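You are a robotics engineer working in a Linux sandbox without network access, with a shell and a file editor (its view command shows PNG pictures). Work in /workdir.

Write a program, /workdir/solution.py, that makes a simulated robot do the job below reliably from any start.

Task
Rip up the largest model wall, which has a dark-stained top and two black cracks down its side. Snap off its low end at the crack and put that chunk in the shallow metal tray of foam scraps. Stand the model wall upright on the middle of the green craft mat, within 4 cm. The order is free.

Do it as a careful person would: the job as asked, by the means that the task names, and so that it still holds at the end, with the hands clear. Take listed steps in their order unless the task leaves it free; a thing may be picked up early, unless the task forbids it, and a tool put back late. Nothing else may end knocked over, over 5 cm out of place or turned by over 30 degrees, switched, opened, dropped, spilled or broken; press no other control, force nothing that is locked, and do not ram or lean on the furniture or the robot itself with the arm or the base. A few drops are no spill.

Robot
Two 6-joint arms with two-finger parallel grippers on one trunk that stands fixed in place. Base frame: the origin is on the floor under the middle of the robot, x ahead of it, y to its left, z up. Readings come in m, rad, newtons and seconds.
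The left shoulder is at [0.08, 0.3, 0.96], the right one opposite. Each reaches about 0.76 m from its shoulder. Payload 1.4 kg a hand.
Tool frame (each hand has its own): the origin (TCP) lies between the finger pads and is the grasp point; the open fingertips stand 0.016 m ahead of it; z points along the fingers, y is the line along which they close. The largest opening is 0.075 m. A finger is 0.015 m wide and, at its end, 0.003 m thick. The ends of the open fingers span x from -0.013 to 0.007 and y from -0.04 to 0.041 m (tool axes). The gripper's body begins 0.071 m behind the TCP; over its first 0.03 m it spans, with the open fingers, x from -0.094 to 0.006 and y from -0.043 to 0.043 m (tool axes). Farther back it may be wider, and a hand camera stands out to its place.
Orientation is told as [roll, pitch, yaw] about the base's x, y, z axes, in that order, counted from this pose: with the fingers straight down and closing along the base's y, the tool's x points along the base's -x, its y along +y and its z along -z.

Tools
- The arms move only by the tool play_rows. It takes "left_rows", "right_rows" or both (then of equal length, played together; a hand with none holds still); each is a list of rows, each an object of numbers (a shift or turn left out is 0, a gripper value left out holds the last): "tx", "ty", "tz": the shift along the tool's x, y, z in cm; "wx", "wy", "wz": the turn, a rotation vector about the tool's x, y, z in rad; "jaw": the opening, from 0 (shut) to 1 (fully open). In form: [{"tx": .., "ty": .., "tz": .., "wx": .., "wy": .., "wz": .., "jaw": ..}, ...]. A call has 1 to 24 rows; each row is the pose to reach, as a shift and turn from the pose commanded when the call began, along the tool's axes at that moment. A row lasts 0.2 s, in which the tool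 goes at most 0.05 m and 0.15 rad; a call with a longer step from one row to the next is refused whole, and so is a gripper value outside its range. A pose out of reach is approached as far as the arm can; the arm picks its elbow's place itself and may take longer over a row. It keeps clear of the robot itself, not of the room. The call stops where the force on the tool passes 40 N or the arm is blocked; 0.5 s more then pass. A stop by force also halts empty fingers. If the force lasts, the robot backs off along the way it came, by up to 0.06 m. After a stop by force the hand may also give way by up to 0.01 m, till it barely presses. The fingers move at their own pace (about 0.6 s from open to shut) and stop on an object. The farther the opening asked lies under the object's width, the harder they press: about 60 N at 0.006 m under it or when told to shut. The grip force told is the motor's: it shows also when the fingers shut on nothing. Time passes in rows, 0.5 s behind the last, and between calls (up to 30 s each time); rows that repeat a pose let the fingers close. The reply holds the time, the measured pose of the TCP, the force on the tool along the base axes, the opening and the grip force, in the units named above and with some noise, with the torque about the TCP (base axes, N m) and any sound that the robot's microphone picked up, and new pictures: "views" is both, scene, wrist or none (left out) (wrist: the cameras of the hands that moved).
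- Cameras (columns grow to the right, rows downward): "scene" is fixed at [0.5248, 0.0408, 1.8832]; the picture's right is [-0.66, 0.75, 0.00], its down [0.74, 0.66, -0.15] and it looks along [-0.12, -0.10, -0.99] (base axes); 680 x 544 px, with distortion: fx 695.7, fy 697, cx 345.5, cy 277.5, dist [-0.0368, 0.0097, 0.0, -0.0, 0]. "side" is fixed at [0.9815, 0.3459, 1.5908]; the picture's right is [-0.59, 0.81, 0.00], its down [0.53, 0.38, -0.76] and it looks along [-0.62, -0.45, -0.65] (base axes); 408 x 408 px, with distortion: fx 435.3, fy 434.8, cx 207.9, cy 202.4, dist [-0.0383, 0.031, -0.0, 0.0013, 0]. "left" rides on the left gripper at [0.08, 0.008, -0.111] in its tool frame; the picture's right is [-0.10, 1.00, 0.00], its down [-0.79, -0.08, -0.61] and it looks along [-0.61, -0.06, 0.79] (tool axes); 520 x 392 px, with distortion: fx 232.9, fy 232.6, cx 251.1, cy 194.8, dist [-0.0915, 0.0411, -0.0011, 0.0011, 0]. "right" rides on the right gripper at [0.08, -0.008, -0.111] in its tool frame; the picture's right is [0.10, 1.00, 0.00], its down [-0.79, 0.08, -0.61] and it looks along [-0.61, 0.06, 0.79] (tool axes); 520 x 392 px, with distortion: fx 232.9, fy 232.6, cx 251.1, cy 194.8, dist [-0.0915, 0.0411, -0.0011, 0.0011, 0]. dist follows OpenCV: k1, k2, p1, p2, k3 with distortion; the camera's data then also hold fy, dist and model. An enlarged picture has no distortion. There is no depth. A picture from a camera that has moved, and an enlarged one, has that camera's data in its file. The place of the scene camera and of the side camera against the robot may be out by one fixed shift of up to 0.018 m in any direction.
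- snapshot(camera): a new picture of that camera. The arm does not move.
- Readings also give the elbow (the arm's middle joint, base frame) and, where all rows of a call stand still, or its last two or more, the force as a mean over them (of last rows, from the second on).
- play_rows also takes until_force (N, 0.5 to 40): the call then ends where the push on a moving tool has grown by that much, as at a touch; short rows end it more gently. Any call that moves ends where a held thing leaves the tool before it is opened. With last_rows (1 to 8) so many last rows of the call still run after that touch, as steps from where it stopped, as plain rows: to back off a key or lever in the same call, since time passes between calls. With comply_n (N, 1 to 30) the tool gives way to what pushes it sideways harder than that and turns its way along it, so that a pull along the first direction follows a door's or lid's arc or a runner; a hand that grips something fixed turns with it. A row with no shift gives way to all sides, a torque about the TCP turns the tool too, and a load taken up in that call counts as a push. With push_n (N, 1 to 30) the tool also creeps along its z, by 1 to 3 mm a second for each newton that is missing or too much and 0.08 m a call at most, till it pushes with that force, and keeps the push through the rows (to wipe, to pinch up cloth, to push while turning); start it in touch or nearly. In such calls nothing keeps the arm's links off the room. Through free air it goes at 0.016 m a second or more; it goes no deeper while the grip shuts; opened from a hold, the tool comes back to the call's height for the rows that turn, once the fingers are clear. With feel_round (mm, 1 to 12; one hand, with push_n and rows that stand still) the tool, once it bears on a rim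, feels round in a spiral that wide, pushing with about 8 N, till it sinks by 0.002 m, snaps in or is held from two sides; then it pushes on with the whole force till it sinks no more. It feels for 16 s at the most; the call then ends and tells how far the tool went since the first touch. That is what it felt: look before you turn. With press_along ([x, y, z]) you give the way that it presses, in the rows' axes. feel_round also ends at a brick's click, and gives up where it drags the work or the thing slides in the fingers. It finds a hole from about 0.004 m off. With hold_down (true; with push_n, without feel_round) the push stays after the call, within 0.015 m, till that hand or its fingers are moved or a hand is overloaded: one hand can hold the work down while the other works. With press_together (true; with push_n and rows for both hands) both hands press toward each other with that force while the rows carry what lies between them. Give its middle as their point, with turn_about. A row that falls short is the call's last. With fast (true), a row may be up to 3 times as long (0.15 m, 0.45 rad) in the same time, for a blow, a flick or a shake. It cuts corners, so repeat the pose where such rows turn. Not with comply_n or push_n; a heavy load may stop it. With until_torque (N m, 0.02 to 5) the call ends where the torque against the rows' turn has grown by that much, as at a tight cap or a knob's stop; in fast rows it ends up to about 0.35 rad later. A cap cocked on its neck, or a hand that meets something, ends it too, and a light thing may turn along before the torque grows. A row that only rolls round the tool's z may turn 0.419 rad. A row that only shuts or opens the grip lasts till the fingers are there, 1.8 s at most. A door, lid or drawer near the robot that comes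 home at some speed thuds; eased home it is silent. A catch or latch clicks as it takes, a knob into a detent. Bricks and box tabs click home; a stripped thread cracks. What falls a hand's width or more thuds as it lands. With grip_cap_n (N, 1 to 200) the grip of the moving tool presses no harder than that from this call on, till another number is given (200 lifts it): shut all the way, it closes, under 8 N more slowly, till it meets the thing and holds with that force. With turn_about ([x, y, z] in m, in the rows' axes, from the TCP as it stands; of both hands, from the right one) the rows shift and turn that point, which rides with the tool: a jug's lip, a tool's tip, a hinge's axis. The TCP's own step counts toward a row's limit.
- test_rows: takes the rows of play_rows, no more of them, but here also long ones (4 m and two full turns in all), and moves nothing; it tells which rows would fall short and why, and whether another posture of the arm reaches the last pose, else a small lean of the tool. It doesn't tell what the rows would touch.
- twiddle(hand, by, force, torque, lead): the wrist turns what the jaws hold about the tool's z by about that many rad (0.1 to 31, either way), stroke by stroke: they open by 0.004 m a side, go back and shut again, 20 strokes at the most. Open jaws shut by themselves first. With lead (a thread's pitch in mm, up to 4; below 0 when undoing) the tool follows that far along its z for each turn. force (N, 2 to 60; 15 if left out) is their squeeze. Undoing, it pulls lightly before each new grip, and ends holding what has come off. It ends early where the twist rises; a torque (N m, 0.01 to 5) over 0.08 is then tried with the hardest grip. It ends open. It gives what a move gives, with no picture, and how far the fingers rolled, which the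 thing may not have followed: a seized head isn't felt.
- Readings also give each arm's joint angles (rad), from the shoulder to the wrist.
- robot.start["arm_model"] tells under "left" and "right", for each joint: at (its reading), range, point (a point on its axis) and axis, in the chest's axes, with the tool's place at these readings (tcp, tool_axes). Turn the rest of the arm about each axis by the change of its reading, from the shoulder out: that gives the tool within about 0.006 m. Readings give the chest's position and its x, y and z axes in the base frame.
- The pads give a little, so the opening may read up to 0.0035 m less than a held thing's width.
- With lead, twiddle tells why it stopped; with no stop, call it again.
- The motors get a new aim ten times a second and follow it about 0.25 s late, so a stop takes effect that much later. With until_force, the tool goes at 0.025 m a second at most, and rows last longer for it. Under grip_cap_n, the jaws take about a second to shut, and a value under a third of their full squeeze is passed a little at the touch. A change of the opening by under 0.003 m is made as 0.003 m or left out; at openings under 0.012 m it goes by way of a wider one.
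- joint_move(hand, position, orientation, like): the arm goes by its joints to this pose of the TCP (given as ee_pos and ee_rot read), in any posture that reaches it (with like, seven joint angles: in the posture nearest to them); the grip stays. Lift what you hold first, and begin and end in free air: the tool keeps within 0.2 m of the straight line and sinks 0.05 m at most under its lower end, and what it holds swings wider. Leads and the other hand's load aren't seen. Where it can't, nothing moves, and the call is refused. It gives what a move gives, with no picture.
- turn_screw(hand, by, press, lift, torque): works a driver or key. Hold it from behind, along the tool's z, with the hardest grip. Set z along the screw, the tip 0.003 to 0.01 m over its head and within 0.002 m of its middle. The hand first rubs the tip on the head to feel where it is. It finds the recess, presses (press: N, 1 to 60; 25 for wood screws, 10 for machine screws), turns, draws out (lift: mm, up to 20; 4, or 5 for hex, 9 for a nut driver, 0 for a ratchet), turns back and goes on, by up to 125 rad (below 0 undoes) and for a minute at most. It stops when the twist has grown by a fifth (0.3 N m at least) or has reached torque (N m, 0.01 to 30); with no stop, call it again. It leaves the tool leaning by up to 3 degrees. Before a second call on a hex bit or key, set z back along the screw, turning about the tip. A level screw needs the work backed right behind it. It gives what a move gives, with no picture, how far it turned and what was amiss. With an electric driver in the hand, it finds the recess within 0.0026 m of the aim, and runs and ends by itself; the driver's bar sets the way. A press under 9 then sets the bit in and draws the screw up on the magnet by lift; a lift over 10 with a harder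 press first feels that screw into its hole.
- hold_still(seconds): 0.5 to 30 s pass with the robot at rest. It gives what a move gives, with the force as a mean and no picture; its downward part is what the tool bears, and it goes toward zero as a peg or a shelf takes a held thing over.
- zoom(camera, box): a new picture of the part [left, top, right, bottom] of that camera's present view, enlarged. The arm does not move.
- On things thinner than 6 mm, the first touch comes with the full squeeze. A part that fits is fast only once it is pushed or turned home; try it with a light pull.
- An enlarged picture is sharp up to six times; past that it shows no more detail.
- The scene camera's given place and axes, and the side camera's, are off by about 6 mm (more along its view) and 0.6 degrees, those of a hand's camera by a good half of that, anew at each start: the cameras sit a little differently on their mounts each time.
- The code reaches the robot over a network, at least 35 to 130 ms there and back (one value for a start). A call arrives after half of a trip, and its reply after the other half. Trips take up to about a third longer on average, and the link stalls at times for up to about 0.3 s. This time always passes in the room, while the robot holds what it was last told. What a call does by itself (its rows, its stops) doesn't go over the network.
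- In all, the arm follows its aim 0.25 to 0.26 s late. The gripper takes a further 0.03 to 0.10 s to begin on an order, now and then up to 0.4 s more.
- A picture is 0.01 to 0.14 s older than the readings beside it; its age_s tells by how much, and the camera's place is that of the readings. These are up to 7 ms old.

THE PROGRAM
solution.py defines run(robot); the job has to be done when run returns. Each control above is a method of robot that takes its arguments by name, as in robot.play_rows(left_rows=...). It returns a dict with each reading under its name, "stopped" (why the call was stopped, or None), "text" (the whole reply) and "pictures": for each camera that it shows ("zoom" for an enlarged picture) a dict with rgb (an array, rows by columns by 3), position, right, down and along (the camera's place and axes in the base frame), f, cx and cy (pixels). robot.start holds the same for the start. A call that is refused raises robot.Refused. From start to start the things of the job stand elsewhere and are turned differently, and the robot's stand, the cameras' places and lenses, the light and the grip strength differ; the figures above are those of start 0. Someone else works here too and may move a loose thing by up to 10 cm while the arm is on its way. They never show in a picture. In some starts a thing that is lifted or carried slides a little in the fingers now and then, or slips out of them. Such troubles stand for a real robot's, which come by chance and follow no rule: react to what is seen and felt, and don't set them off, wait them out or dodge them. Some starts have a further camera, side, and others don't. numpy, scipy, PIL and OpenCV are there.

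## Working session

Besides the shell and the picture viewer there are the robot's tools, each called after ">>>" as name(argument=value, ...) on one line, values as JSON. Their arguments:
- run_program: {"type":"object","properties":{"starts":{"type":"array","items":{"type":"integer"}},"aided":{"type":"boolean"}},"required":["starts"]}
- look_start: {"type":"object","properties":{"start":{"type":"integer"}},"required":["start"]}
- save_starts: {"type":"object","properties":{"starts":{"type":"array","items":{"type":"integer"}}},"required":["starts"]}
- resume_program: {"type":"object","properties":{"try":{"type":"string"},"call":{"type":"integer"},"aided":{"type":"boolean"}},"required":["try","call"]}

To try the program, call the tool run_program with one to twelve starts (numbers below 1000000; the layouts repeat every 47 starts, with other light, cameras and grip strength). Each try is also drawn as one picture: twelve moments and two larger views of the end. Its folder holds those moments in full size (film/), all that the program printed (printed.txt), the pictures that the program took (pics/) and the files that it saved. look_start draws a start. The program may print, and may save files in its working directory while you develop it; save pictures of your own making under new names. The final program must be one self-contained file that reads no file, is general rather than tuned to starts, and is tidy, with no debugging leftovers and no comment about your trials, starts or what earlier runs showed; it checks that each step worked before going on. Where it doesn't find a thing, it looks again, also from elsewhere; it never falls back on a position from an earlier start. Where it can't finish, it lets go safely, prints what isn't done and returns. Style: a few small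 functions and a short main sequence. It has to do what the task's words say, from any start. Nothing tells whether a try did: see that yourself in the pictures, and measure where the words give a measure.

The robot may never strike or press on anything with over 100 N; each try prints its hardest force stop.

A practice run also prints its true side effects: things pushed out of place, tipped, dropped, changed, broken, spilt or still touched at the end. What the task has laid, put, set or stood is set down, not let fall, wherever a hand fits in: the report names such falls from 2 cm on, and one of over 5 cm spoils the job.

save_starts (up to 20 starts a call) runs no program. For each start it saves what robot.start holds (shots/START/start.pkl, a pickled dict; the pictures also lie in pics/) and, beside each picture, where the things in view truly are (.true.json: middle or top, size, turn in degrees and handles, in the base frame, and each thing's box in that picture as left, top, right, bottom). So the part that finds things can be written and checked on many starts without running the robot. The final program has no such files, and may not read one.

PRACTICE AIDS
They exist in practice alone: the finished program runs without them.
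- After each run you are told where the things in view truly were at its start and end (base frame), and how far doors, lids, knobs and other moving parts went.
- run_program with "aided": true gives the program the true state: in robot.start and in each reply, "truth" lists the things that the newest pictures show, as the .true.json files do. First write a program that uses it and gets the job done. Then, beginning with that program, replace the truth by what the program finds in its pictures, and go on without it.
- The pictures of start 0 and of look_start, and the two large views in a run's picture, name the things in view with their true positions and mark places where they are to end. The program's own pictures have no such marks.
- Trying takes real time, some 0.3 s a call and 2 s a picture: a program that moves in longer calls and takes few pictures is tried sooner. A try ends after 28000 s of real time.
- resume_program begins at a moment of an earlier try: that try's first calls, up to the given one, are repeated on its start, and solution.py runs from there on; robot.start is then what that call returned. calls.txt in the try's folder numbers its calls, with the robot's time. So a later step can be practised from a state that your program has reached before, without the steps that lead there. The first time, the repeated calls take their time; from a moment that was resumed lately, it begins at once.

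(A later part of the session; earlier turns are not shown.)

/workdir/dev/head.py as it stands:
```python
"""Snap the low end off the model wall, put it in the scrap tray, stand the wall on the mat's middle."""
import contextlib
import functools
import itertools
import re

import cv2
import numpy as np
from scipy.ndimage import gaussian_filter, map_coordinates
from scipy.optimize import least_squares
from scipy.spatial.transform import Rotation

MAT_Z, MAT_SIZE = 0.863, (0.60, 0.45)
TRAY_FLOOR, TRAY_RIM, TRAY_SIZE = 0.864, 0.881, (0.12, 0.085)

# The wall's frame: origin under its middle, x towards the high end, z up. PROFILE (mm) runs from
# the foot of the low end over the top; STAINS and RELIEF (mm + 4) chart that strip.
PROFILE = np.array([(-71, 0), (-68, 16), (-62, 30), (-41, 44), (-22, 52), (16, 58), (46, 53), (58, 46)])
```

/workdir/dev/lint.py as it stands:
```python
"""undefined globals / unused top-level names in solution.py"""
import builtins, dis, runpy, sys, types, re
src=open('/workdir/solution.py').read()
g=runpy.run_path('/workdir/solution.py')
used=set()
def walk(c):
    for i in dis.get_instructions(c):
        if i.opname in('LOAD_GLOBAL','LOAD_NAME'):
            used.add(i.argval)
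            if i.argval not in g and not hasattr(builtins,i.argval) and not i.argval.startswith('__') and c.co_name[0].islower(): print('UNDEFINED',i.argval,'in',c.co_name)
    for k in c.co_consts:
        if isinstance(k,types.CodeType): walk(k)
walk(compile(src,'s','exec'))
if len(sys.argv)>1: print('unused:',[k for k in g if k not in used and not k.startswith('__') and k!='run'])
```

>>> run_program(starts=[154,156,141])

```text
start 154: the program ran to its end; ended at 270 s after 172 calls; force stops 3, the hardest at 59 N; side effects: wall tipped; picture: runs/085_start154/film.png
truly, at the start (base frame, m): cracked wall end middle [0.598, -0.078, 0.88], turned -138.0 degrees; scrap tray middle [0.517, 0.207, 0.871], turned 11.0 degrees; model wall middle [0.55, -0.122, 0.895], turned -138.0 degrees; middle of the craft mat top [0.562, -0.204, 0.863], turned 90.0 degrees; black paint bottle middle [0.4, 0.3, 0.909], turned 65.0 degrees; foam offcut middle [0.48, 0.21, 0.869], turned -79.0 degrees; lid middle [0.4, 0.3, 0.953], turned 65.0 degrees; foam offcut middle [0.491, 0.182, 0.869], turned -79.0 degrees; dryer heat switch middle [0.481, -0.374, 0.902], slid to 0.01 (shut 0.0, open 0.02); red paint brush middle [0.359, -0.182, 0.867], turned 91.0 degrees; foam offcut middle [0.38, 0.082, 0.861], turned 140.0 degrees; white paint bottle middle [0.408, 0.358, 0.909], turned 77.0 degrees; dryer speed switch middle [0.487, -0.426, 0.91], slid to 0.0 (shut 0.0, open 0.02); lid middle [0.408, 0.358, 0.953], turned 77.0 degrees; foam offcut middle [0.558, 0.203, 0.869], turned -79.0 degrees; small model wall middle [0.52, 0.33, 0.889], turned -84.0 degrees
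truly, at the end (base frame, m): cracked wall end middle [0.417, -0.035, 0.882], turned 6.0 degrees; scrap tray middle [0.517, 0.207, 0.871], turned 11.0 degrees; model wall middle [0.479, -0.013, 0.883], turned 6.0 degrees; middle of the craft mat top [0.562, -0.204, 0.863], turned 90.0 degrees; lid middle [0.408, 0.358, 0.953], turned 77.0 degrees; lid middle [0.4, 0.416, 0.953], turned 89.0 degrees; lid middle [0.4, 0.3, 0.953], turned 65.0 degrees; white paint bottle middle [0.408, 0.358, 0.909], turned 77.0 degrees; lid middle [0.408, 0.474, 0.953], turned 101.0 degrees; grey paint bottle middle [0.4, 0.416, 0.909], turned 89.0 degrees; black paint bottle middle [0.4, 0.3, 0.909], turned 65.0 degrees; umber paint bottle middle [0.408, 0.474, 0.909], turned 101.0 degrees; lid middle [0.4, 0.532, 0.953], turned 113.0 degrees; dryer heat switch middle [0.481, -0.374, 0.902], slid to 0.01 (shut 0.0, open 0.02); dryer speed switch middle [0.487, -0.426, 0.91], slid to 0.0 (shut 0.0, open 0.02); ochre paint bottle middle [0.4, 0.532, 0.909], turned 113.0 degrees
truly, parts that move: dryer heat switch slides from 0 (shut) to 20 (open) mm: 10 at the start, 10 to 10 on the way, 10 at the end; dryer speed switch slides from 0 (shut) to 20 (open) mm: 0 at the start, 0 to 0 on the way, 0 at the end
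RESULT trouble -1 stopped in row 5 (right hand): the held thing left the tool;
RESULT trouble -1 stopped in row 6 (right hand): the held thing left the tool;
RESULT 64 True lean 64 tilt 45 width 60.3 high 0 side -1 -> UP
RESULT trouble 1 stopped in row 4 (right hand): the force on the tool passed 
RESULT trouble 1 stopped in row 2 (right hand): the force on the tool passed 
RESULT trouble 1 stopped in row 10 (right hand): the force on the tool passed

start 156: the program ran to its end; ended at 473 s after 310 calls; force stops 0; side effects: none; picture: runs/085_start156/film.png
truly, at the start (base frame, m): cracked wall end middle [0.397, -0.17, 0.88], turned 6.0 degrees; scrap tray middle [0.47, 0.18, 0.871], turned 180.0 degrees; model wall middle [0.461, -0.164, 0.895], turned 6.0 degrees; middle of the craft mat top [0.562, -0.204, 0.863], turned 90.0 degrees; foam offcut middle [0.43, 0.191, 0.869], turned 90.0 degrees; black paint bottle middle [0.4, 0.3, 0.909], turned 65.0 degrees; lid middle [0.4, 0.3, 0.953], turned 65.0 degrees; dryer heat switch middle [0.481, -0.374, 0.902], slid to 0.01 (shut 0.0, open 0.02); foam offcut middle [0.5, 0.2, 0.869], turned 90.0 degrees; foam offcut middle [0.505, 0.17, 0.869], turned 90.0 degrees; red paint brush middle [0.359, -0.182, 0.867], turned 91.0 degrees; foam offcut middle [0.38, 0.082, 0.861], turned 140.0 degrees; white paint bottle middle [0.408, 0.358, 0.909], turned 77.0 degrees; dryer speed switch middle [0.487, -0.426, 0.91], slid to 0.0 (shut 0.0, open 0.02); lid middle [0.408, 0.358, 0.953], turned 77.0 degrees; small model wall middle [0.52, 0.33, 0.889], turned -84.0 degrees
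truly, at the end (base frame, m): cracked wall end middle [0.476, -0.082, 0.88], turned -85.0 degrees; scrap tray middle [0.47, 0.18, 0.871], turned 180.0 degrees; model wall middle [0.481, -0.146, 0.895], turned -85.0 degrees; middle of the craft mat top [0.562, -0.204, 0.863], turned 90.0 degrees; lid middle [0.408, 0.358, 0.953], turned 77.0 degrees; lid middle [0.4, 0.416, 0.953], turned 89.0 degrees; lid middle [0.4, 0.3, 0.953], turned 65.0 degrees; white paint bottle middle [0.408, 0.358, 0.909], turned 77.0 degrees; lid middle [0.408, 0.474, 0.953], turned 101.0 degrees; grey paint bottle middle [0.4, 0.416, 0.909], turned 89.0 degrees; black paint bottle middle [0.4, 0.3, 0.909], turned 65.0 degrees; umber paint bottle middle [0.408, 0.474, 0.909], turned 101.0 degrees; lid middle [0.4, 0.532, 0.953], turned 113.0 degrees; dryer heat switch middle [0.481, -0.374, 0.902], slid to 0.01 (shut 0.0, open 0.02); dryer speed switch middle [0.487, -0.426, 0.91], slid to 0.0 (shut 0.0, open 0.02); ochre paint bottle middle [0.4, 0.532, 0.909], turned 113.0 degrees
truly, parts that move: dryer heat switch slides from 0 (shut) to 20 (open) mm: 10 at the start, 10 to 10 on the way, 10 at the end; dryer speed switch slides from 0 (shut) to 20 (open) mm: 0 at the start, 0 to 0 on the way, 0 at the end
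RESULT 64 True lean 64 tilt 15 width 62.1 high 12 side 1 -> UP
RESULT trouble -1 stopped in row 7 (right hand): the held thing left the tool;
RESULT 58 True lean 58 tilt 15 width 60.9 high 4 side -1 -> UP
RESULT 70 True lean -70 tilt 30 width 61.2 high 20 side -1 -> -1
RESULT 64 True lean 64 tilt 45 width 61.8 high 5 side -1 -> UP
RESULT 58 True lean 58 tilt 30 width 61.8 high 34 side 1 -> 1
RESULT 70 True lean -70 tilt 30 width 60.9 high 23 side 1 -> UP

start 141: the program ran to its end; ended at 619 s after 394 calls; force stops 0; side effects: wall tipped; red brush on the floor; red brush was pushed out of place; red brush was dropped, not set down; picture: runs/085_start141/film.png
truly, at the start (base frame, m): cracked wall end middle [0.461, -0.107, 0.881], turned -20.0 degrees; scrap tray middle [0.518, 0.143, 0.871], turned 83.0 degrees; model wall middle [0.521, -0.131, 0.896], turned -20.0 degrees; middle of the craft mat top [0.612, -0.254, 0.863], turned 90.0 degrees; red paint brush middle [0.409, -0.232, 0.867], turned 91.0 degrees; white paint bottle middle [0.458, 0.308, 0.909], turned 77.0 degrees; black paint bottle middle [0.45, 0.25, 0.909], turned 65.0 degrees; grey paint bottle middle [0.45, 0.366, 0.909], turned 89.0 degrees; lid middle [0.458, 0.308, 0.953], turned 77.0 degrees; lid middle [0.45, 0.25, 0.953], turned 65.0 degrees; lid middle [0.45, 0.366, 0.953], turned 89.0 degrees; umber paint bottle middle [0.458, 0.424, 0.909], turned 101.0 degrees; lid middle [0.458, 0.424, 0.953], turned 101.0 degrees; ochre paint bottle middle [0.45, 0.482, 0.909], turned 113.0 degrees; lid middle [0.45, 0.482, 0.953], turned 113.0 degrees; foam offcut middle [0.534, 0.181, 0.869], turned -7.0 degrees
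truly, at the end (base frame, m): cracked wall end middle [0.506, -0.105, 0.881], turned -123.0 degrees; scrap tray middle [0.518, 0.143, 0.871], turned 83.0 degrees; model wall middle [0.483, -0.167, 0.881], turned -123.0 degrees; middle of the craft mat top [0.612, -0.254, 0.863], turned 90.0 degrees; lid middle [0.45, 0.366, 0.953], turned 89.0 degrees; lid middle [0.458, 0.308, 0.953], turned 77.0 degrees; lid middle [0.458, 0.424, 0.953], turned 101.0 degrees; grey paint bottle middle [0.45, 0.366, 0.909], turned 89.0 degrees; lid middle [0.45, 0.25, 0.953], turned 65.0 degrees; lid middle [0.45, 0.482, 0.953], turned 113.0 degrees; white paint bottle middle [0.458, 0.308, 0.909], turned 77.0 degrees; umber paint bottle middle [0.458, 0.424, 0.909], turned 101.0 degrees; black paint bottle middle [0.45, 0.25, 0.909], turned 65.0 degrees; ochre paint bottle middle [0.45, 0.482, 0.909], turned 113.0 degrees; dryer heat switch middle [0.519, -0.434, 0.902], slid to 0.01 (shut 0.0, open 0.02); dryer speed switch middle [0.531, -0.485, 0.91], slid to 0.0 (shut 0.0, open 0.02)
truly, parts that move: dryer heat switch slides from 0 (shut) to 20 (open) mm: 10 at the start, 10 to 10 on the way, 10 at the end; dryer speed switch slides from 0 (shut) to 20 (open) mm: 0 at the start, 0 to 0 on the way, 0 at the end
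RESULT 64 True lean 64 tilt 15 width 61.9 high 16 side 1 -> UP
RESULT trouble 0 stopped in row 8 (right hand): the held thing left the tool;
RESULT 58 True lean 58 tilt 15 width 62.2 high 0 side -1 -> UP
RESULT 70 True lean -70 tilt 30 width 61.3 high 5 side -1 -> -1
RESULT trouble -1 stopped in row 5 (right hand): the held thing left the tool;
RESULT 64 True lean -64 tilt 30 width 62.2 high 2 side -1 -> UP
RESULT trouble 0 stopped in row 6 (right hand): the held thing left the tool;
RESULT 58 True lean -58 tilt 30 width 61.7 high 1 side -1 -> UP
RESULT trouble 0 stopped in row 7 (right hand): the held thing left the tool;
RESULT 70 True lean 70 tilt 30 width 61.5 high 17 side 1 -> 1
```

```bash
cd /workdir && ls dev runs | head -150 && wc -l dev/job13.py dev/body.py dev/head.py && cat dev/final.sh dev/mkexp.sh
```

```text
dev:
a.png
arm.py
b.png
body.py
body_v1.py
body_v10.py
body_v2.py
body_v3.py
body_v4.py
body_v5.py
body_v6.py
body_v7.py
body_v8.py
body_v9.py
build.sh
c.png
cord.pkl
d.png
e.png
ed.py
exp1.py
exp10_tail.py
exp11_tail.py
exp12_tail.py
exp2.py
exp3.py
exp4.py
exp5.py
exp6.py
exp7.py
exp8.py
exp9.py
expbase.py
f.png
final.sh
finger.py
first.pkl
first_res.pkl
head.py
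head_v8.py
job1.py
job10.py
job11.py
job12.py
job13.py
job2.py
job3.py
job4.py
job5.py
job6.py
job7.py
job8.py
job9.py
kin.py
lint.py
log.py
mats.pkl
mkexp.sh
mkmodel.py
mkset.py
model.txt
none.py
rb.py
reach.py
reach2.py
reg.pkl
rel.pkl
rp.py
sfm.pkl
sfm.py
sheet.py
sheet0.png
sheet1.png
sheet2.png
sheet3.png
sheet4.png
sheet5.png
sheet6.png
sheet7.png
show.py
side.pkl
sides.py
sides2.py
sim.txt
skin.pkl
skin.py
sol_062.py
sol_071.py
summ.py
t_121.py
t_122.py
t_123.py
t_136.py
t_a.py
t_chunk.py
t_chunk2.py
t_chunk3.py
t_chunk4.py
t_cord.py
t_dark.py
t_dark2.py
t_dr2.py
t_dryer.py
t_first.py
t_first2.py
t_first3.py
t_head.py
t_hold.py
t_k.py
t_k2.py
t_lean.py
t_lean2.py
t_mat.py
t_moved.py
t_off.py
t_one.py
t_patch.py
t_plan.py
t_planmove.py
t_rect.py
t_rel.py
t_rim.py
t_roll.py
t_side.py
t_side2.py
t_side3.py
t_sim.py
t_sim2.py
t_speed.py
t_tips.py
t_tips2.py
t_tr.py
t_tr2.py
t_wait.py
t_wall.py
tail.py
tmp.png
tour.py
truth.py
views.py
vision.py
x1.py
x10.py
x11.py
x12.py
x13.py
x14.py
x15.py
  415 dev/job13.py
  491 dev/body.py
   18 dev/head.py
  924 total
cd /workdir; cat dev/head.py dev/model.txt dev/body.py dev/job13.py | grep -v '# DEBUG' > solution.py; python3 dev/lint.py x; awk 'length>120{print FILENAME": "FNR" too long"}' solution.py; wc -l solution.py
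#!/bin/sh
# job code with only the prints matching $3 + a tail
cd /workdir; (cat dev/head.py dev/model.txt dev/body.py dev/${2:-job4.py} | python3 -c "
import sys,re
for l in sys.stdin:
    if '# DEBUG' in l and 'print(' in l and not re.search(sys.argv[1],l): l=re.match(' *',l).group()+'pass\n'
    sys.stdout.write(l)" "${3:-XXX}"; cat dev/$1) > solution.py; python3 -c "import ast;ast.parse(open('solution.py').read())"
python3 dev/lint.py
```

```bash
cd /workdir && cat dev/job13.py
```

```text
# ---------------------------------------------------------------- the job

HOVER, CLEAR = 0.08, 0.045
# From the mat's middle: where both hands can work on the wall, and where it is to end.
SPOT, SPOT_YAW, MIDDLE = np.array([-0.142, 0.10, 0]), deg(273), np.array([0.003, 0.005, 0])
# How far a pose of the wall may be off (three shifts, three turns).
ON_MAT = (0.01, 0.01, 0.0005, 0.01, 0.01, 0.15)
FIRST_LOOK = (0.015, 0.015, 0.015, 0.05, 0.05, 0.1)
NEXT_LOOK = (0.002, 0.002, 0.002, 0.02, 0.02, 0.03)
# Tin, cord and its crest, dryer and its handle, bottles, small wall, cup: x, y from the mat's middle, radius, height.
CLUTTER = np.array([(0.016, 0.219, 0.03, 0.077), (-0.04, -0.09, 0.05, 0.028), (-0.005, -0.068, 0.003, 0.06),
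                    (-0.03, -0.27, 0.08, 0.075), (-0.072, -0.165, 0.025, 0.05), (-0.16, 0.535, 0.05, 0.1),
                    (-0.04, 0.53, 0.05, 0.06), (0.09, 0.41, 0.04, 0.08)])
# The hand's camera, its wrist and the corners of its body: place in the tool frame, radius.
HAND_PARTS = np.array([(0.08, 0, -0.111, 0.022), (-0.044, 0, -0.18, 0.045),
                       *itertools.product((0.006, -0.094), (0.043, -0.043), [-0.071], [0.005])])
# Grasps in the wall's frame: points to carry it by, the hand that holds it down, the hand before its low end.
CARRY, CARRY_FALLEN = (0.005, 0, 0.043), (0.005, 0, 0.034)
HOLD = tool_pose([-0.02, 0, 0.031], 0, deg(45))
PINCH = tool_pose([-0.097, 0, 0.022], np.pi, deg(45))
# The wall squares itself to fingers that close on it a little askew or leaning, and drops flat as they open.
ASKEW, LEANS = deg([0, 10, -10, 18, -18]), deg([0, 7, -7, 14, -14, 22, -22])
def show(tag, T):  # DEBUG
    print(tag, (T[:3, 3] * 1e3).round().astype(int), np.degrees(Rotation.from_matrix(T[:3, :3]).as_euler('xyz')).round().astype(int))  # DEBUG


class Job:
    """The arms and what is known about the bench, in the fixed camera's places."""

    def __init__(self, robot):
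        self.robot, self.readings = robot, dict(robot.start, loose=False)
        self.arms = self.right, self.left = Arm(robot, "right", self.readings), Arm(robot, "left", self.readings)
        self.mat = self.tray = self.wall = self.chunk = None
        self.snapped = self.has_chunk = False
        self.fallen = 0  # if the wall lies on its side: the way along its y in which its top points
        self.album = []  # pictures in which the chunk lies nowhere, each with the wall's pose
        self.ways_tried = []  # ways to take the wall that have not moved it yet

    @property
    def skin(self):
        return side_skin(self.fallen) if self.fallen else wall_skin(whole=not self.snapped)

    def keep(self, pic):
        if self.has_chunk or not self.readings["loose"]:
            self.album.append((pic, self.wall))


def views(job):
    """Pictures of the bench from one place after another, with the arms out of the way."""
    free = [job.right] if job.has_chunk else job.arms
    for arm in free:
        arm.park()
    for camera in ("scene", "side"):
        if camera in job.robot.start["pictures"]:
            yield job.robot.snapshot(camera=camera)["pictures"][camera]
    for arm, y in zip(free, (-0.12, 0.12)):
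        arm.go(tool_pose([0.38, y, 1.03], np.pi, deg(25)), step=0.04)
        pic = arm.look()
        arm.park()
        yield pic


def find(job, name, see, enough):
    """The pose of a thing, and the first view that shows it well enough."""
    for pic in views(job):
        score, pose = see(pic)
        show(f'{name} {score:.2f}', pose)  # DEBUG
        if score > enough:
            return pose, pic
    raise Mishap(f"the {name} is not in sight")


def find_mat(job):
    job.mat = find(job, "mat", see_mat, 0.25)[0][:3, 3]


def find_wall(job):
    def see(pic):
        poses = [standing(job.mat + [-0.05, 0.08, 0], yaw) for yaw in deg(np.arange(0, 360, 6))]
        for job.fallen, enough in ((0, 0.7), (1, 0.7), (-1, 0.55)):
            score, wall = best(fit(pic, T, ON_MAT, job.skin) for T in search(pic, poses, 0.3, job.skin)[:5])
            print('   fallen', job.fallen, '%.2f' % score)  # DEBUG
            if score > enough:
                return 1, wall
        return 0, wall

    job.wall, pic = find(job, "wall", see, 0)
    job.keep(pic)
    return job.wall


def find_tray(job):
    near = np.r_[job.mat[:2] + [-0.05, 0.39], TRAY_RIM]
    job.tray, pic = find(job, "tray", lambda pic: see_tray(pic, near, 0.2, deg(np.arange(0, 180, 4))), 0.68)
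    job.keep(pic)
    return job.tray


def find_chunk(job, reach):
    """The loose chunk's pose, within reach of where it left the fingers."""
    def see(pic):
        at_start = [(old, job.album[0][1]) for old in job.robot.start["pictures"].values()]
        earlier = [old for old in job.album + at_start if np.allclose(old[0]["position"], pic["position"])]
        if not earlier:
            return 0, np.eye(4)
        return see_newcomer((pic, job.wall), earlier, np.r_[job.chunk[:2, 3], MAT_Z + 0.012], reach)

    job.chunk, _ = find(job, "chunk", see, 0.22)
    return job.chunk


def eye_wall(job, arm, wall, first=False):
    """The wall's pose as this arm's camera sees it."""
    pic, guesses, spreads = arm.look(), [wall], [NEXT_LOOK]
    if first:
        spreads.append(FIRST_LOOK)
        turns = [wall @ frame(rot(angle * UP), 0) for angle in (0, -0.1, 0.1)]
        shifts = [along * wall[:3, 0] + up * UP for along in (0, -0.03, 0.03) for up in (0, -0.018, 0.018)]
        guesses = [search(pic, [moved(T, shift) for T in turns], 0.05, job.skin)[0] for shift in shifts]
    fits = (fit(pic, T, spread, job.skin) for T in guesses for spread in spreads)
    score, wall = max(fits, key=lambda found: found[0] + 1.5 * found[1][2, 2])  # upright poses are the likelier
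    show(f'  {arm.side} eye {score:.2f}', wall)  # DEBUG
    check(score > (0.7 if first and not job.fallen else 0.58), "the wall is not where it was")
    return wall


def eye_tray(arm, tray):
    """The tray's pose as this arm's camera sees it."""
    pic, yaws = arm.look(), yaw_of(tray) + deg(np.arange(-9, 10, 3))
    score, tray = best(see_tray(pic, tray[:3, 3] + dz * UP, 0.04, yaws) for dz in np.arange(-0.021, 0.022, 0.003))
    show(f'  tray eye {score:.2f}', tray)  # DEBUG
    check(score > 0.48, "the tray is not where it was")
    return tray


def holds(job, arm):
    """Whether the fingers are shut on something as thick as the wall, or as wide as it is when fallen."""
    return 0.052 < arm.opening < 0.067 if job.fallen else 0.0325 < arm.opening < 0.041


def approach(job, arm, wall, grasp):
    """Hover over the wall that the fixed camera saw; gives its pose as this arm sees it."""
    arm.go(*(arm.above(moved(wall @ grasp, arm.offset), height) for height in (HOVER + 0.03, HOVER)), step=0.04)
    return eye_wall(job, arm, moved(wall, arm.offset), first=True)


def sight_grasp(job, arm, wall, grasp):
    """The hand's pose at the grasp; also learns how this arm's places differ from the fixed camera's."""
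    def hand_at(T):
        return frame(rot(yaw_of(T) * UP) @ grasp[:3, :3], carry(T, grasp[:3, 3]))

    seen = approach(job, arm, wall, grasp)
    if gap(seen, moved(wall, arm.offset)) > 0.02:
        check(gap(find_wall(job), wall) < 0.005, "the wall has been moved")
        arm.offset = seen[:3, 3] - wall[:3, 3]
        seen = approach(job, arm, wall, grasp)
    hover, camera_rise = arm.aim, grasp[2, :3] @ HAND_PARTS[0, :3]
    arm.go(arm.above(hand_at(seen), max(CLEAR, 0.072 - camera_rise)))
    try:
        seen = eye_wall(job, arm, seen)
    except Mishap:  # the near view may be too flat to tell
        arm.go(hover)
        seen = eye_wall(job, arm, seen)
    arm.offset = seen[:3, 3] - wall[:3, 3]
    return hand_at(seen)


def grip_wall(job, arm, hand):
    """Come down round the wall and close on it, lightly first so that it squares itself."""
    arm.go(arm.above(hand, CLEAR))
    arm.settle(hand, 0.004)
    arm.grip(0, LIGHT)
    arm.grip(0)
    print("   gripped", arm.opening)  # DEBUG
    check(holds(job, arm), "the fingers missed the wall")


def lifted(job, hand):
    """The hand at carrying height: well over the cards and brushes, lower over the mat's bare middle."""
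    return moved(hand, np.interp(np.linalg.norm(hand[:2, 3] - job.mat[:2]), (0.09, 0.13), (0.04, 0.055)) * UP)


def can(job, arm, hand, margin=0.15):
    """Whether the arm reaches this pose, and can lift from it, with its hand clear of the bench and what is on it."""
    parts = carry(hand, HAND_PARTS[:, :3]) - job.mat
    beside = np.linalg.norm(parts[:, None, :2] - CLUTTER[:, :2], axis=-1) - CLUTTER[:, 2]
    room = np.minimum(np.maximum(beside, parts[:, 2:] - CLUTTER[:, 3]), parts[:, 2:]) - HAND_PARTS[:, 3:]
    hand = moved(hand, arm.offset)
    return room.min() > 0.01 and arm.slack(hand) > margin and arm.slack(lifted(job, hand)) > margin - 0.1


def ends_near(wall, goal):
    """Poses in which to leave the wall at the goal or turned further towards it, each with its cost."""
    amiss = apart(yaw_of(wall), yaw_of(goal)) - deg(10) if gap(wall, goal) < 0.025 else np.pi
    return [(min(6 * abs(miss), 2 + abs(miss)) + 4 * abs(lean), standing(goal[:3, 3], yaw_of(goal) + miss), lean)
            for miss in deg(np.arange(-180, 180, 10)) for lean in LEANS[:5] if abs(miss) <= max(amiss, 0)]


def ends_rolled(job):
    """The same for the fallen wall: rolled back past its balance, its foot towards the robot; else brought nearer."""
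    rolled = turned(np.eye(4), [job.fallen * deg(72), 0, 0], np.array([0, -job.fallen * 0.03, 0]))
    return [(cost + abs(turn) + 4 * x, standing(job.mat + [x, 0.05, 0], turn - job.fallen * np.pi / 2) @ T, 0)
            for cost, T in ((0, rolled), (3, np.eye(4))) for x in (-0.08, -0.02, 0.03)
            for turn in deg(np.arange(-60, 61, 15))]


def plan_move(job, wall, ends):
    """The arm, its grasp on the wall and the hand's last pose that leave the wall at the cheapest of these ends."""
    takes = sorted((4 * np.hypot(yaw, 3 * lean), yaw, lean) for yaw in ASKEW for lean in LEANS)
    ends, point, options = sorted(ends, key=lambda end: end[0]), CARRY_FALLEN if job.fallen else CARRY, []

    def cheapest(arm, hands):
        return next(((cost, hand) for cost, hand in hands if can(job, arm, hand)), None)

    for way in itertools.product(job.arms, (0, np.pi), deg([15, 30, 45, 55])):
        arm, side, tilt = way
        take = cheapest(arm, ((cost, wall @ tool_pose(point, side + yaw, tilt, lean)) for cost, yaw, lean in takes))
        put = take and cheapest(arm, ((cost, T @ tool_pose(point, side, tilt, lean)) for cost, T, lean in ends))
        if put:
            strain = 0.1 * abs(tilt - deg(35)) + 0.2 * max(0, 0.5 - arm.slack(moved(put[1], arm.offset)))
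            cost = take[0] + put[0] + strain + (arm is job.left) + (tilt > deg(50)) + 0.5 * job.ways_tried.count(way)
            options.append((-cost, way, np.linalg.inv(wall) @ take[1], put[1]))
    check(options, "the wall is out of reach")
    _, way, grasp, put = best(options)
    job.ways_tried.append(way)
    print('plan', way[0].side, np.degrees(way[1:]).round().astype(int), '%.2f' % _, 'take lean %.0f askew %.0f put lean %.0f heading %.0f' % tuple(np.degrees([np.arcsin(grasp[2, 1]), np.arcsin(grasp[0, 1]), np.arcsin(put[2, 1]), yaw_of(put)])))  # DEBUG
    return way[0], grasp, put


def carry_wall(job, arm, put):
    """Up, across and down; the hand turns on the half of the way that is nearer to the robot."""
    far = arm.aim if arm.aim[0, 3] > put[0, 3] else put
    halfway = frame(far[:3, :3], (arm.aim[:3, 3] + put[:3, 3]) / 2)
    way = [arm.aim] + waypoints(arm.aim, halfway, 0.015, 0.1) + waypoints(halfway, put, 0.015, 0.1)
    arm.go(*(lifted(job, T) for T in way), step=0.017)
    print('   carried', ((arm.pose - put)[:3, 3] * 1e3).round())  # DEBUG
    arm.settle(moved(lifted(job, put), -0.004 * UP), 0.006)
    check(holds(job, arm), "the wall slipped out of the fingers")
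    arm.touch_down(LIGHT)  # in a light grip the wall settles flat instead of bearing on its low end
    arm.grip(0.9)


def stand_wall(job, goal, leeway):
    """Pick and place the wall until it is seen standing at the goal."""
    for _ in range(6):
        wall = find_wall(job)
        if not job.fallen and gap(wall, goal) < 0.02 and apart(yaw_of(wall), yaw_of(goal)) < leeway:
            return
        arm, grasp, put = plan_move(job, wall, ends_rolled(job) if job.fallen else ends_near(wall, goal))
        take = sight_grasp(job, arm, wall, grasp)
        if can(job, arm, wall @ grasp, 0.03) and can(job, arm, put, 0.03):  # now that the arm's offset is known
            grip_wall(job, arm, take)
            carry_wall(job, arm, moved(put, arm.offset))
            job.ways_tried.clear()
    raise Mishap("the wall does not come to stand in its place")


def pinch_low_end(job, wall):
    """Creep up to the low end until the closing fingers catch its edge, and pinch it a step farther in."""
    arm, seen = job.left, approach(job, job.left, wall, PINCH)

    def catches(step):
        arm.grip(0.9)
        arm.go(moved(arm.aim, step * seen[:3, 0] + 0.5 * (pinch - arm.pose)[2, 3] * UP))
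        arm.grip(0.39)
        print('  probe %.1f %.1f %.1f:' % tuple(1e3 * (np.linalg.inv(seen) @ arm.pose)[:3, 3]), arm.opening)  # DEBUG
        return holds(job, arm)

    for height in (0.055, 0.03, 0.015):
        arm.settle(over(arm.leaned(seen @ PINCH, seen[:3, 0]), height), 0.003)
        seen = eye_wall(job, arm, seen)
    pinch = arm.leaned(seen @ PINCH, seen[:3, 0])
    arm.settle(pinch, 0.003)
    arm.offset = seen[:3, 3] - wall[:3, 3]
    check(not all(catches(step) for step in (0, -0.008, -0.005, -0.005)), "the fingers don't clear the low end")
    check(any(catches(0.0025) for _ in range(16)) and catches(0.003), "the fingers missed the low end")
    arm.grip(0)
    return -seen[:3, 0]


def snap(job, outward):
    """Hold the wall down, lift the pinched end ever harder until it gives, and draw it away."""
    left, right = job.left, job.right
    pinch, hold, span, height = left.aim, right.aim, gap(left.pose, right.pose), left.pose[2, 3]
    loads = [{left: left.loaded(force * (UP + 0.4 * outward), -0.02 * outward),
              right: right.loaded(-1.25 * force * UP, 0.02 * outward)} for force in range(5, 30, 2)]
    for load in loads:
        if job.readings["loose"] or left.pose[2, 3] > height + 0.025:
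            break
        play_together(load, 3)
    print('  lifted', 3 + 2 * [l is load for l in loads].index(True), 'rise %.0f' % (1e3 * (left.pose[2, 3] - height)))  # DEBUG
    play_together({left: moved(pinch, 0.04 * outward + 0.015 * UP), right: hold}, 10)
    print('  drawn %.0f' % (1e3 * (gap(left.pose, right.pose) - span)), left.opening)  # DEBUG
    check(gap(left.pose, right.pose) > span + 0.015 and holds(job, left), "the low end did not come away")
    job.snapped = job.has_chunk = job.readings["loose"] = True


def snap_off_end(job):
    """Bring the wall to where both hands reach it, hold it with the right and snap its low end off with the left."""
    find_mat(job)
    if job.snapped:
        return
    for arm in job.arms:
        arm.look()  # a further view of its fingertips
    stand_wall(job, standing(job.mat + SPOT, SPOT_YAW), deg(12))
    with contextlib.suppress(Mishap):
        find_tray(job)  # while no arm hides it
    squaring = turned(HOLD, (SPOT_YAW - yaw_of(job.wall)) * UP, HOLD[:3, 3])
    grip_wall(job, job.right, sight_grasp(job, job.right, job.wall, squaring))
    snap(job, pinch_low_end(job, standing(job.wall[:3, 3], SPOT_YAW)))
    job.right.grip(0.9)


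def hand_for(job, thing, height, ahead, tilts):
    """A pose of the left hand at a thing, closing as nearly across it as the arm and the clutter allow."""
    ways = sorted(itertools.product(deg(np.arange(130, 271, 10)), deg(tilts)),
                  key=lambda way: abs(np.sin(way[0] - yaw_of(thing))) + way[1])
    hands = (tool_pose(np.r_[thing[:2, 3], height] + rot(side * UP) @ [ahead, 0, 0], side, tilt) for side, tilt in ways)
    hand = next((hand for hand in hands if can(job, job.left, hand)), None)
    check(hand is not None, "the left hand can't get there")
    show('hand', hand)  # DEBUG
    return hand


def in_tray(chunk, tray):
    return (np.abs(carry(np.linalg.inv(tray), chunk[:3, 3])[:2]) < np.array(TRAY_SIZE) / 2 + 0.004).all()


def pick_up(job, chunk):
    """Take the chunk from where it lies, with the fingertips right down on the bench."""
    arm = job.left
    hand = moved(hand_for(job, chunk, MAT_Z + 0.016, 0.006, [15, 25, 35, 45]), arm.offset)
    arm.go(arm.above(hand, HOVER + 0.03), over(hand, CLEAR), step=0.04)
    arm.settle(moved(hand, 0.02 * UP), 0.004)
    arm.touch_down()
    arm.grip(0)
    print('  picked', arm.opening)  # DEBUG
    check(arm.laden and arm.opening < 0.05, "the fingers missed the chunk")
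    job.has_chunk = True


def lay_in_tray(job):
    """Carry the chunk low over the bench and set it down in the tray; gives the tray's pose."""
    arm, height, lift = job.left, TRAY_FLOOR + 0.024, 0.04
    waiting = moved(tool_pose(np.r_[job.mat[:2] + [-0.15, 0.24], height + lift], np.pi, deg(45)), arm.offset)
    arm.go(moved(arm.aim, (waiting[2, 3] - arm.aim[2, 3]) * UP), waiting, step=0.015, turn=0.1)
    with contextlib.suppress(Mishap):  # if this arm hides the tray, its own camera checks the last sighting
        find_tray(job)
    tray = job.tray
    check(tray is not None, "the tray is not in sight")
    hand = hand_for(job, tray, height, 0.018, [25, 35, 45])
    arm.go(moved(hand, arm.offset + lift * UP), step=0.015, turn=0.1)
    hand = moved(hand, eye_tray(arm, moved(tray, arm.offset))[:3, 3] - tray[:3, 3])
    arm.go(moved(hand, 0.027 * UP))
    arm.settle(moved(hand, 0.016 * UP), 0.003)
    check(arm.laden, "the chunk slipped out of the fingers")
    arm.touch_down()
    arm.grip(min(1, arm.opening / 0.075 + 0.15))
    job.has_chunk, job.chunk = False, tray
    return tray


def put_chunk_in_tray(job):
    """Lay the chunk in the tray; one that has dropped is fetched once the wall is out of the way."""
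    check(job.snapped, "the low end is still on the wall")
    if not job.has_chunk:
        stand_on_middle(job)
        if in_tray(find_chunk(job, 0.35), find_tray(job)):
            return
        pick_up(job, job.chunk)
    tray = lay_in_tray(job)
    check(in_tray(find_chunk(job, 0.15), tray), "the chunk is not in the tray")


def stand_on_middle(job):
    check(job.mat is not None, "the mat has not been found")
    stand_wall(job, standing(job.mat + MIDDLE, np.pi), np.pi)


def let_go(job, keep_chunk):
    """Set down whatever the hands hold and take them away."""
    if job.has_chunk or not job.snapped:
        job.chunk = (job.left if job.left.opening < 0.05 else job.right).pose
    job.snapped = job.snapped or job.readings["loose"]
    job.has_chunk = job.has_chunk and keep_chunk and job.left.laden
    arms = [job.right] if job.has_chunk else [job.left, job.right]
    for arm in arms:
        with contextlib.suppress(Mishap, job.robot.Refused):
            if arm.laden:
                arm.touch_down(LIGHT)
        with contextlib.suppress(Mishap, job.robot.Refused):
            arm.grip(0.8 if arm.opening < 0.06 else 1)
    for arm in arms:
        with contextlib.suppress(Mishap, job.robot.Refused):
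            arm.park()


def attempt(job, step, wording):
    """Do a step, starting it afresh after a mishap."""
    for tries_left in range(6, -1, -1):
        try:
            return step(job)
        except (Mishap, job.robot.Refused) as trouble:
            print(f"Trouble: {trouble}")
            let_go(job, keep_chunk=tries_left > 3)
    print(f"Not done: {wording}")


def run(robot):
    job = Job(robot)
    attempt(job, snap_off_end, "snapping the low end off the wall")
    attempt(job, put_chunk_in_tray, "putting the chunk in the tray")
    attempt(job, stand_on_middle, "standing the wall on the middle of the mat")
```

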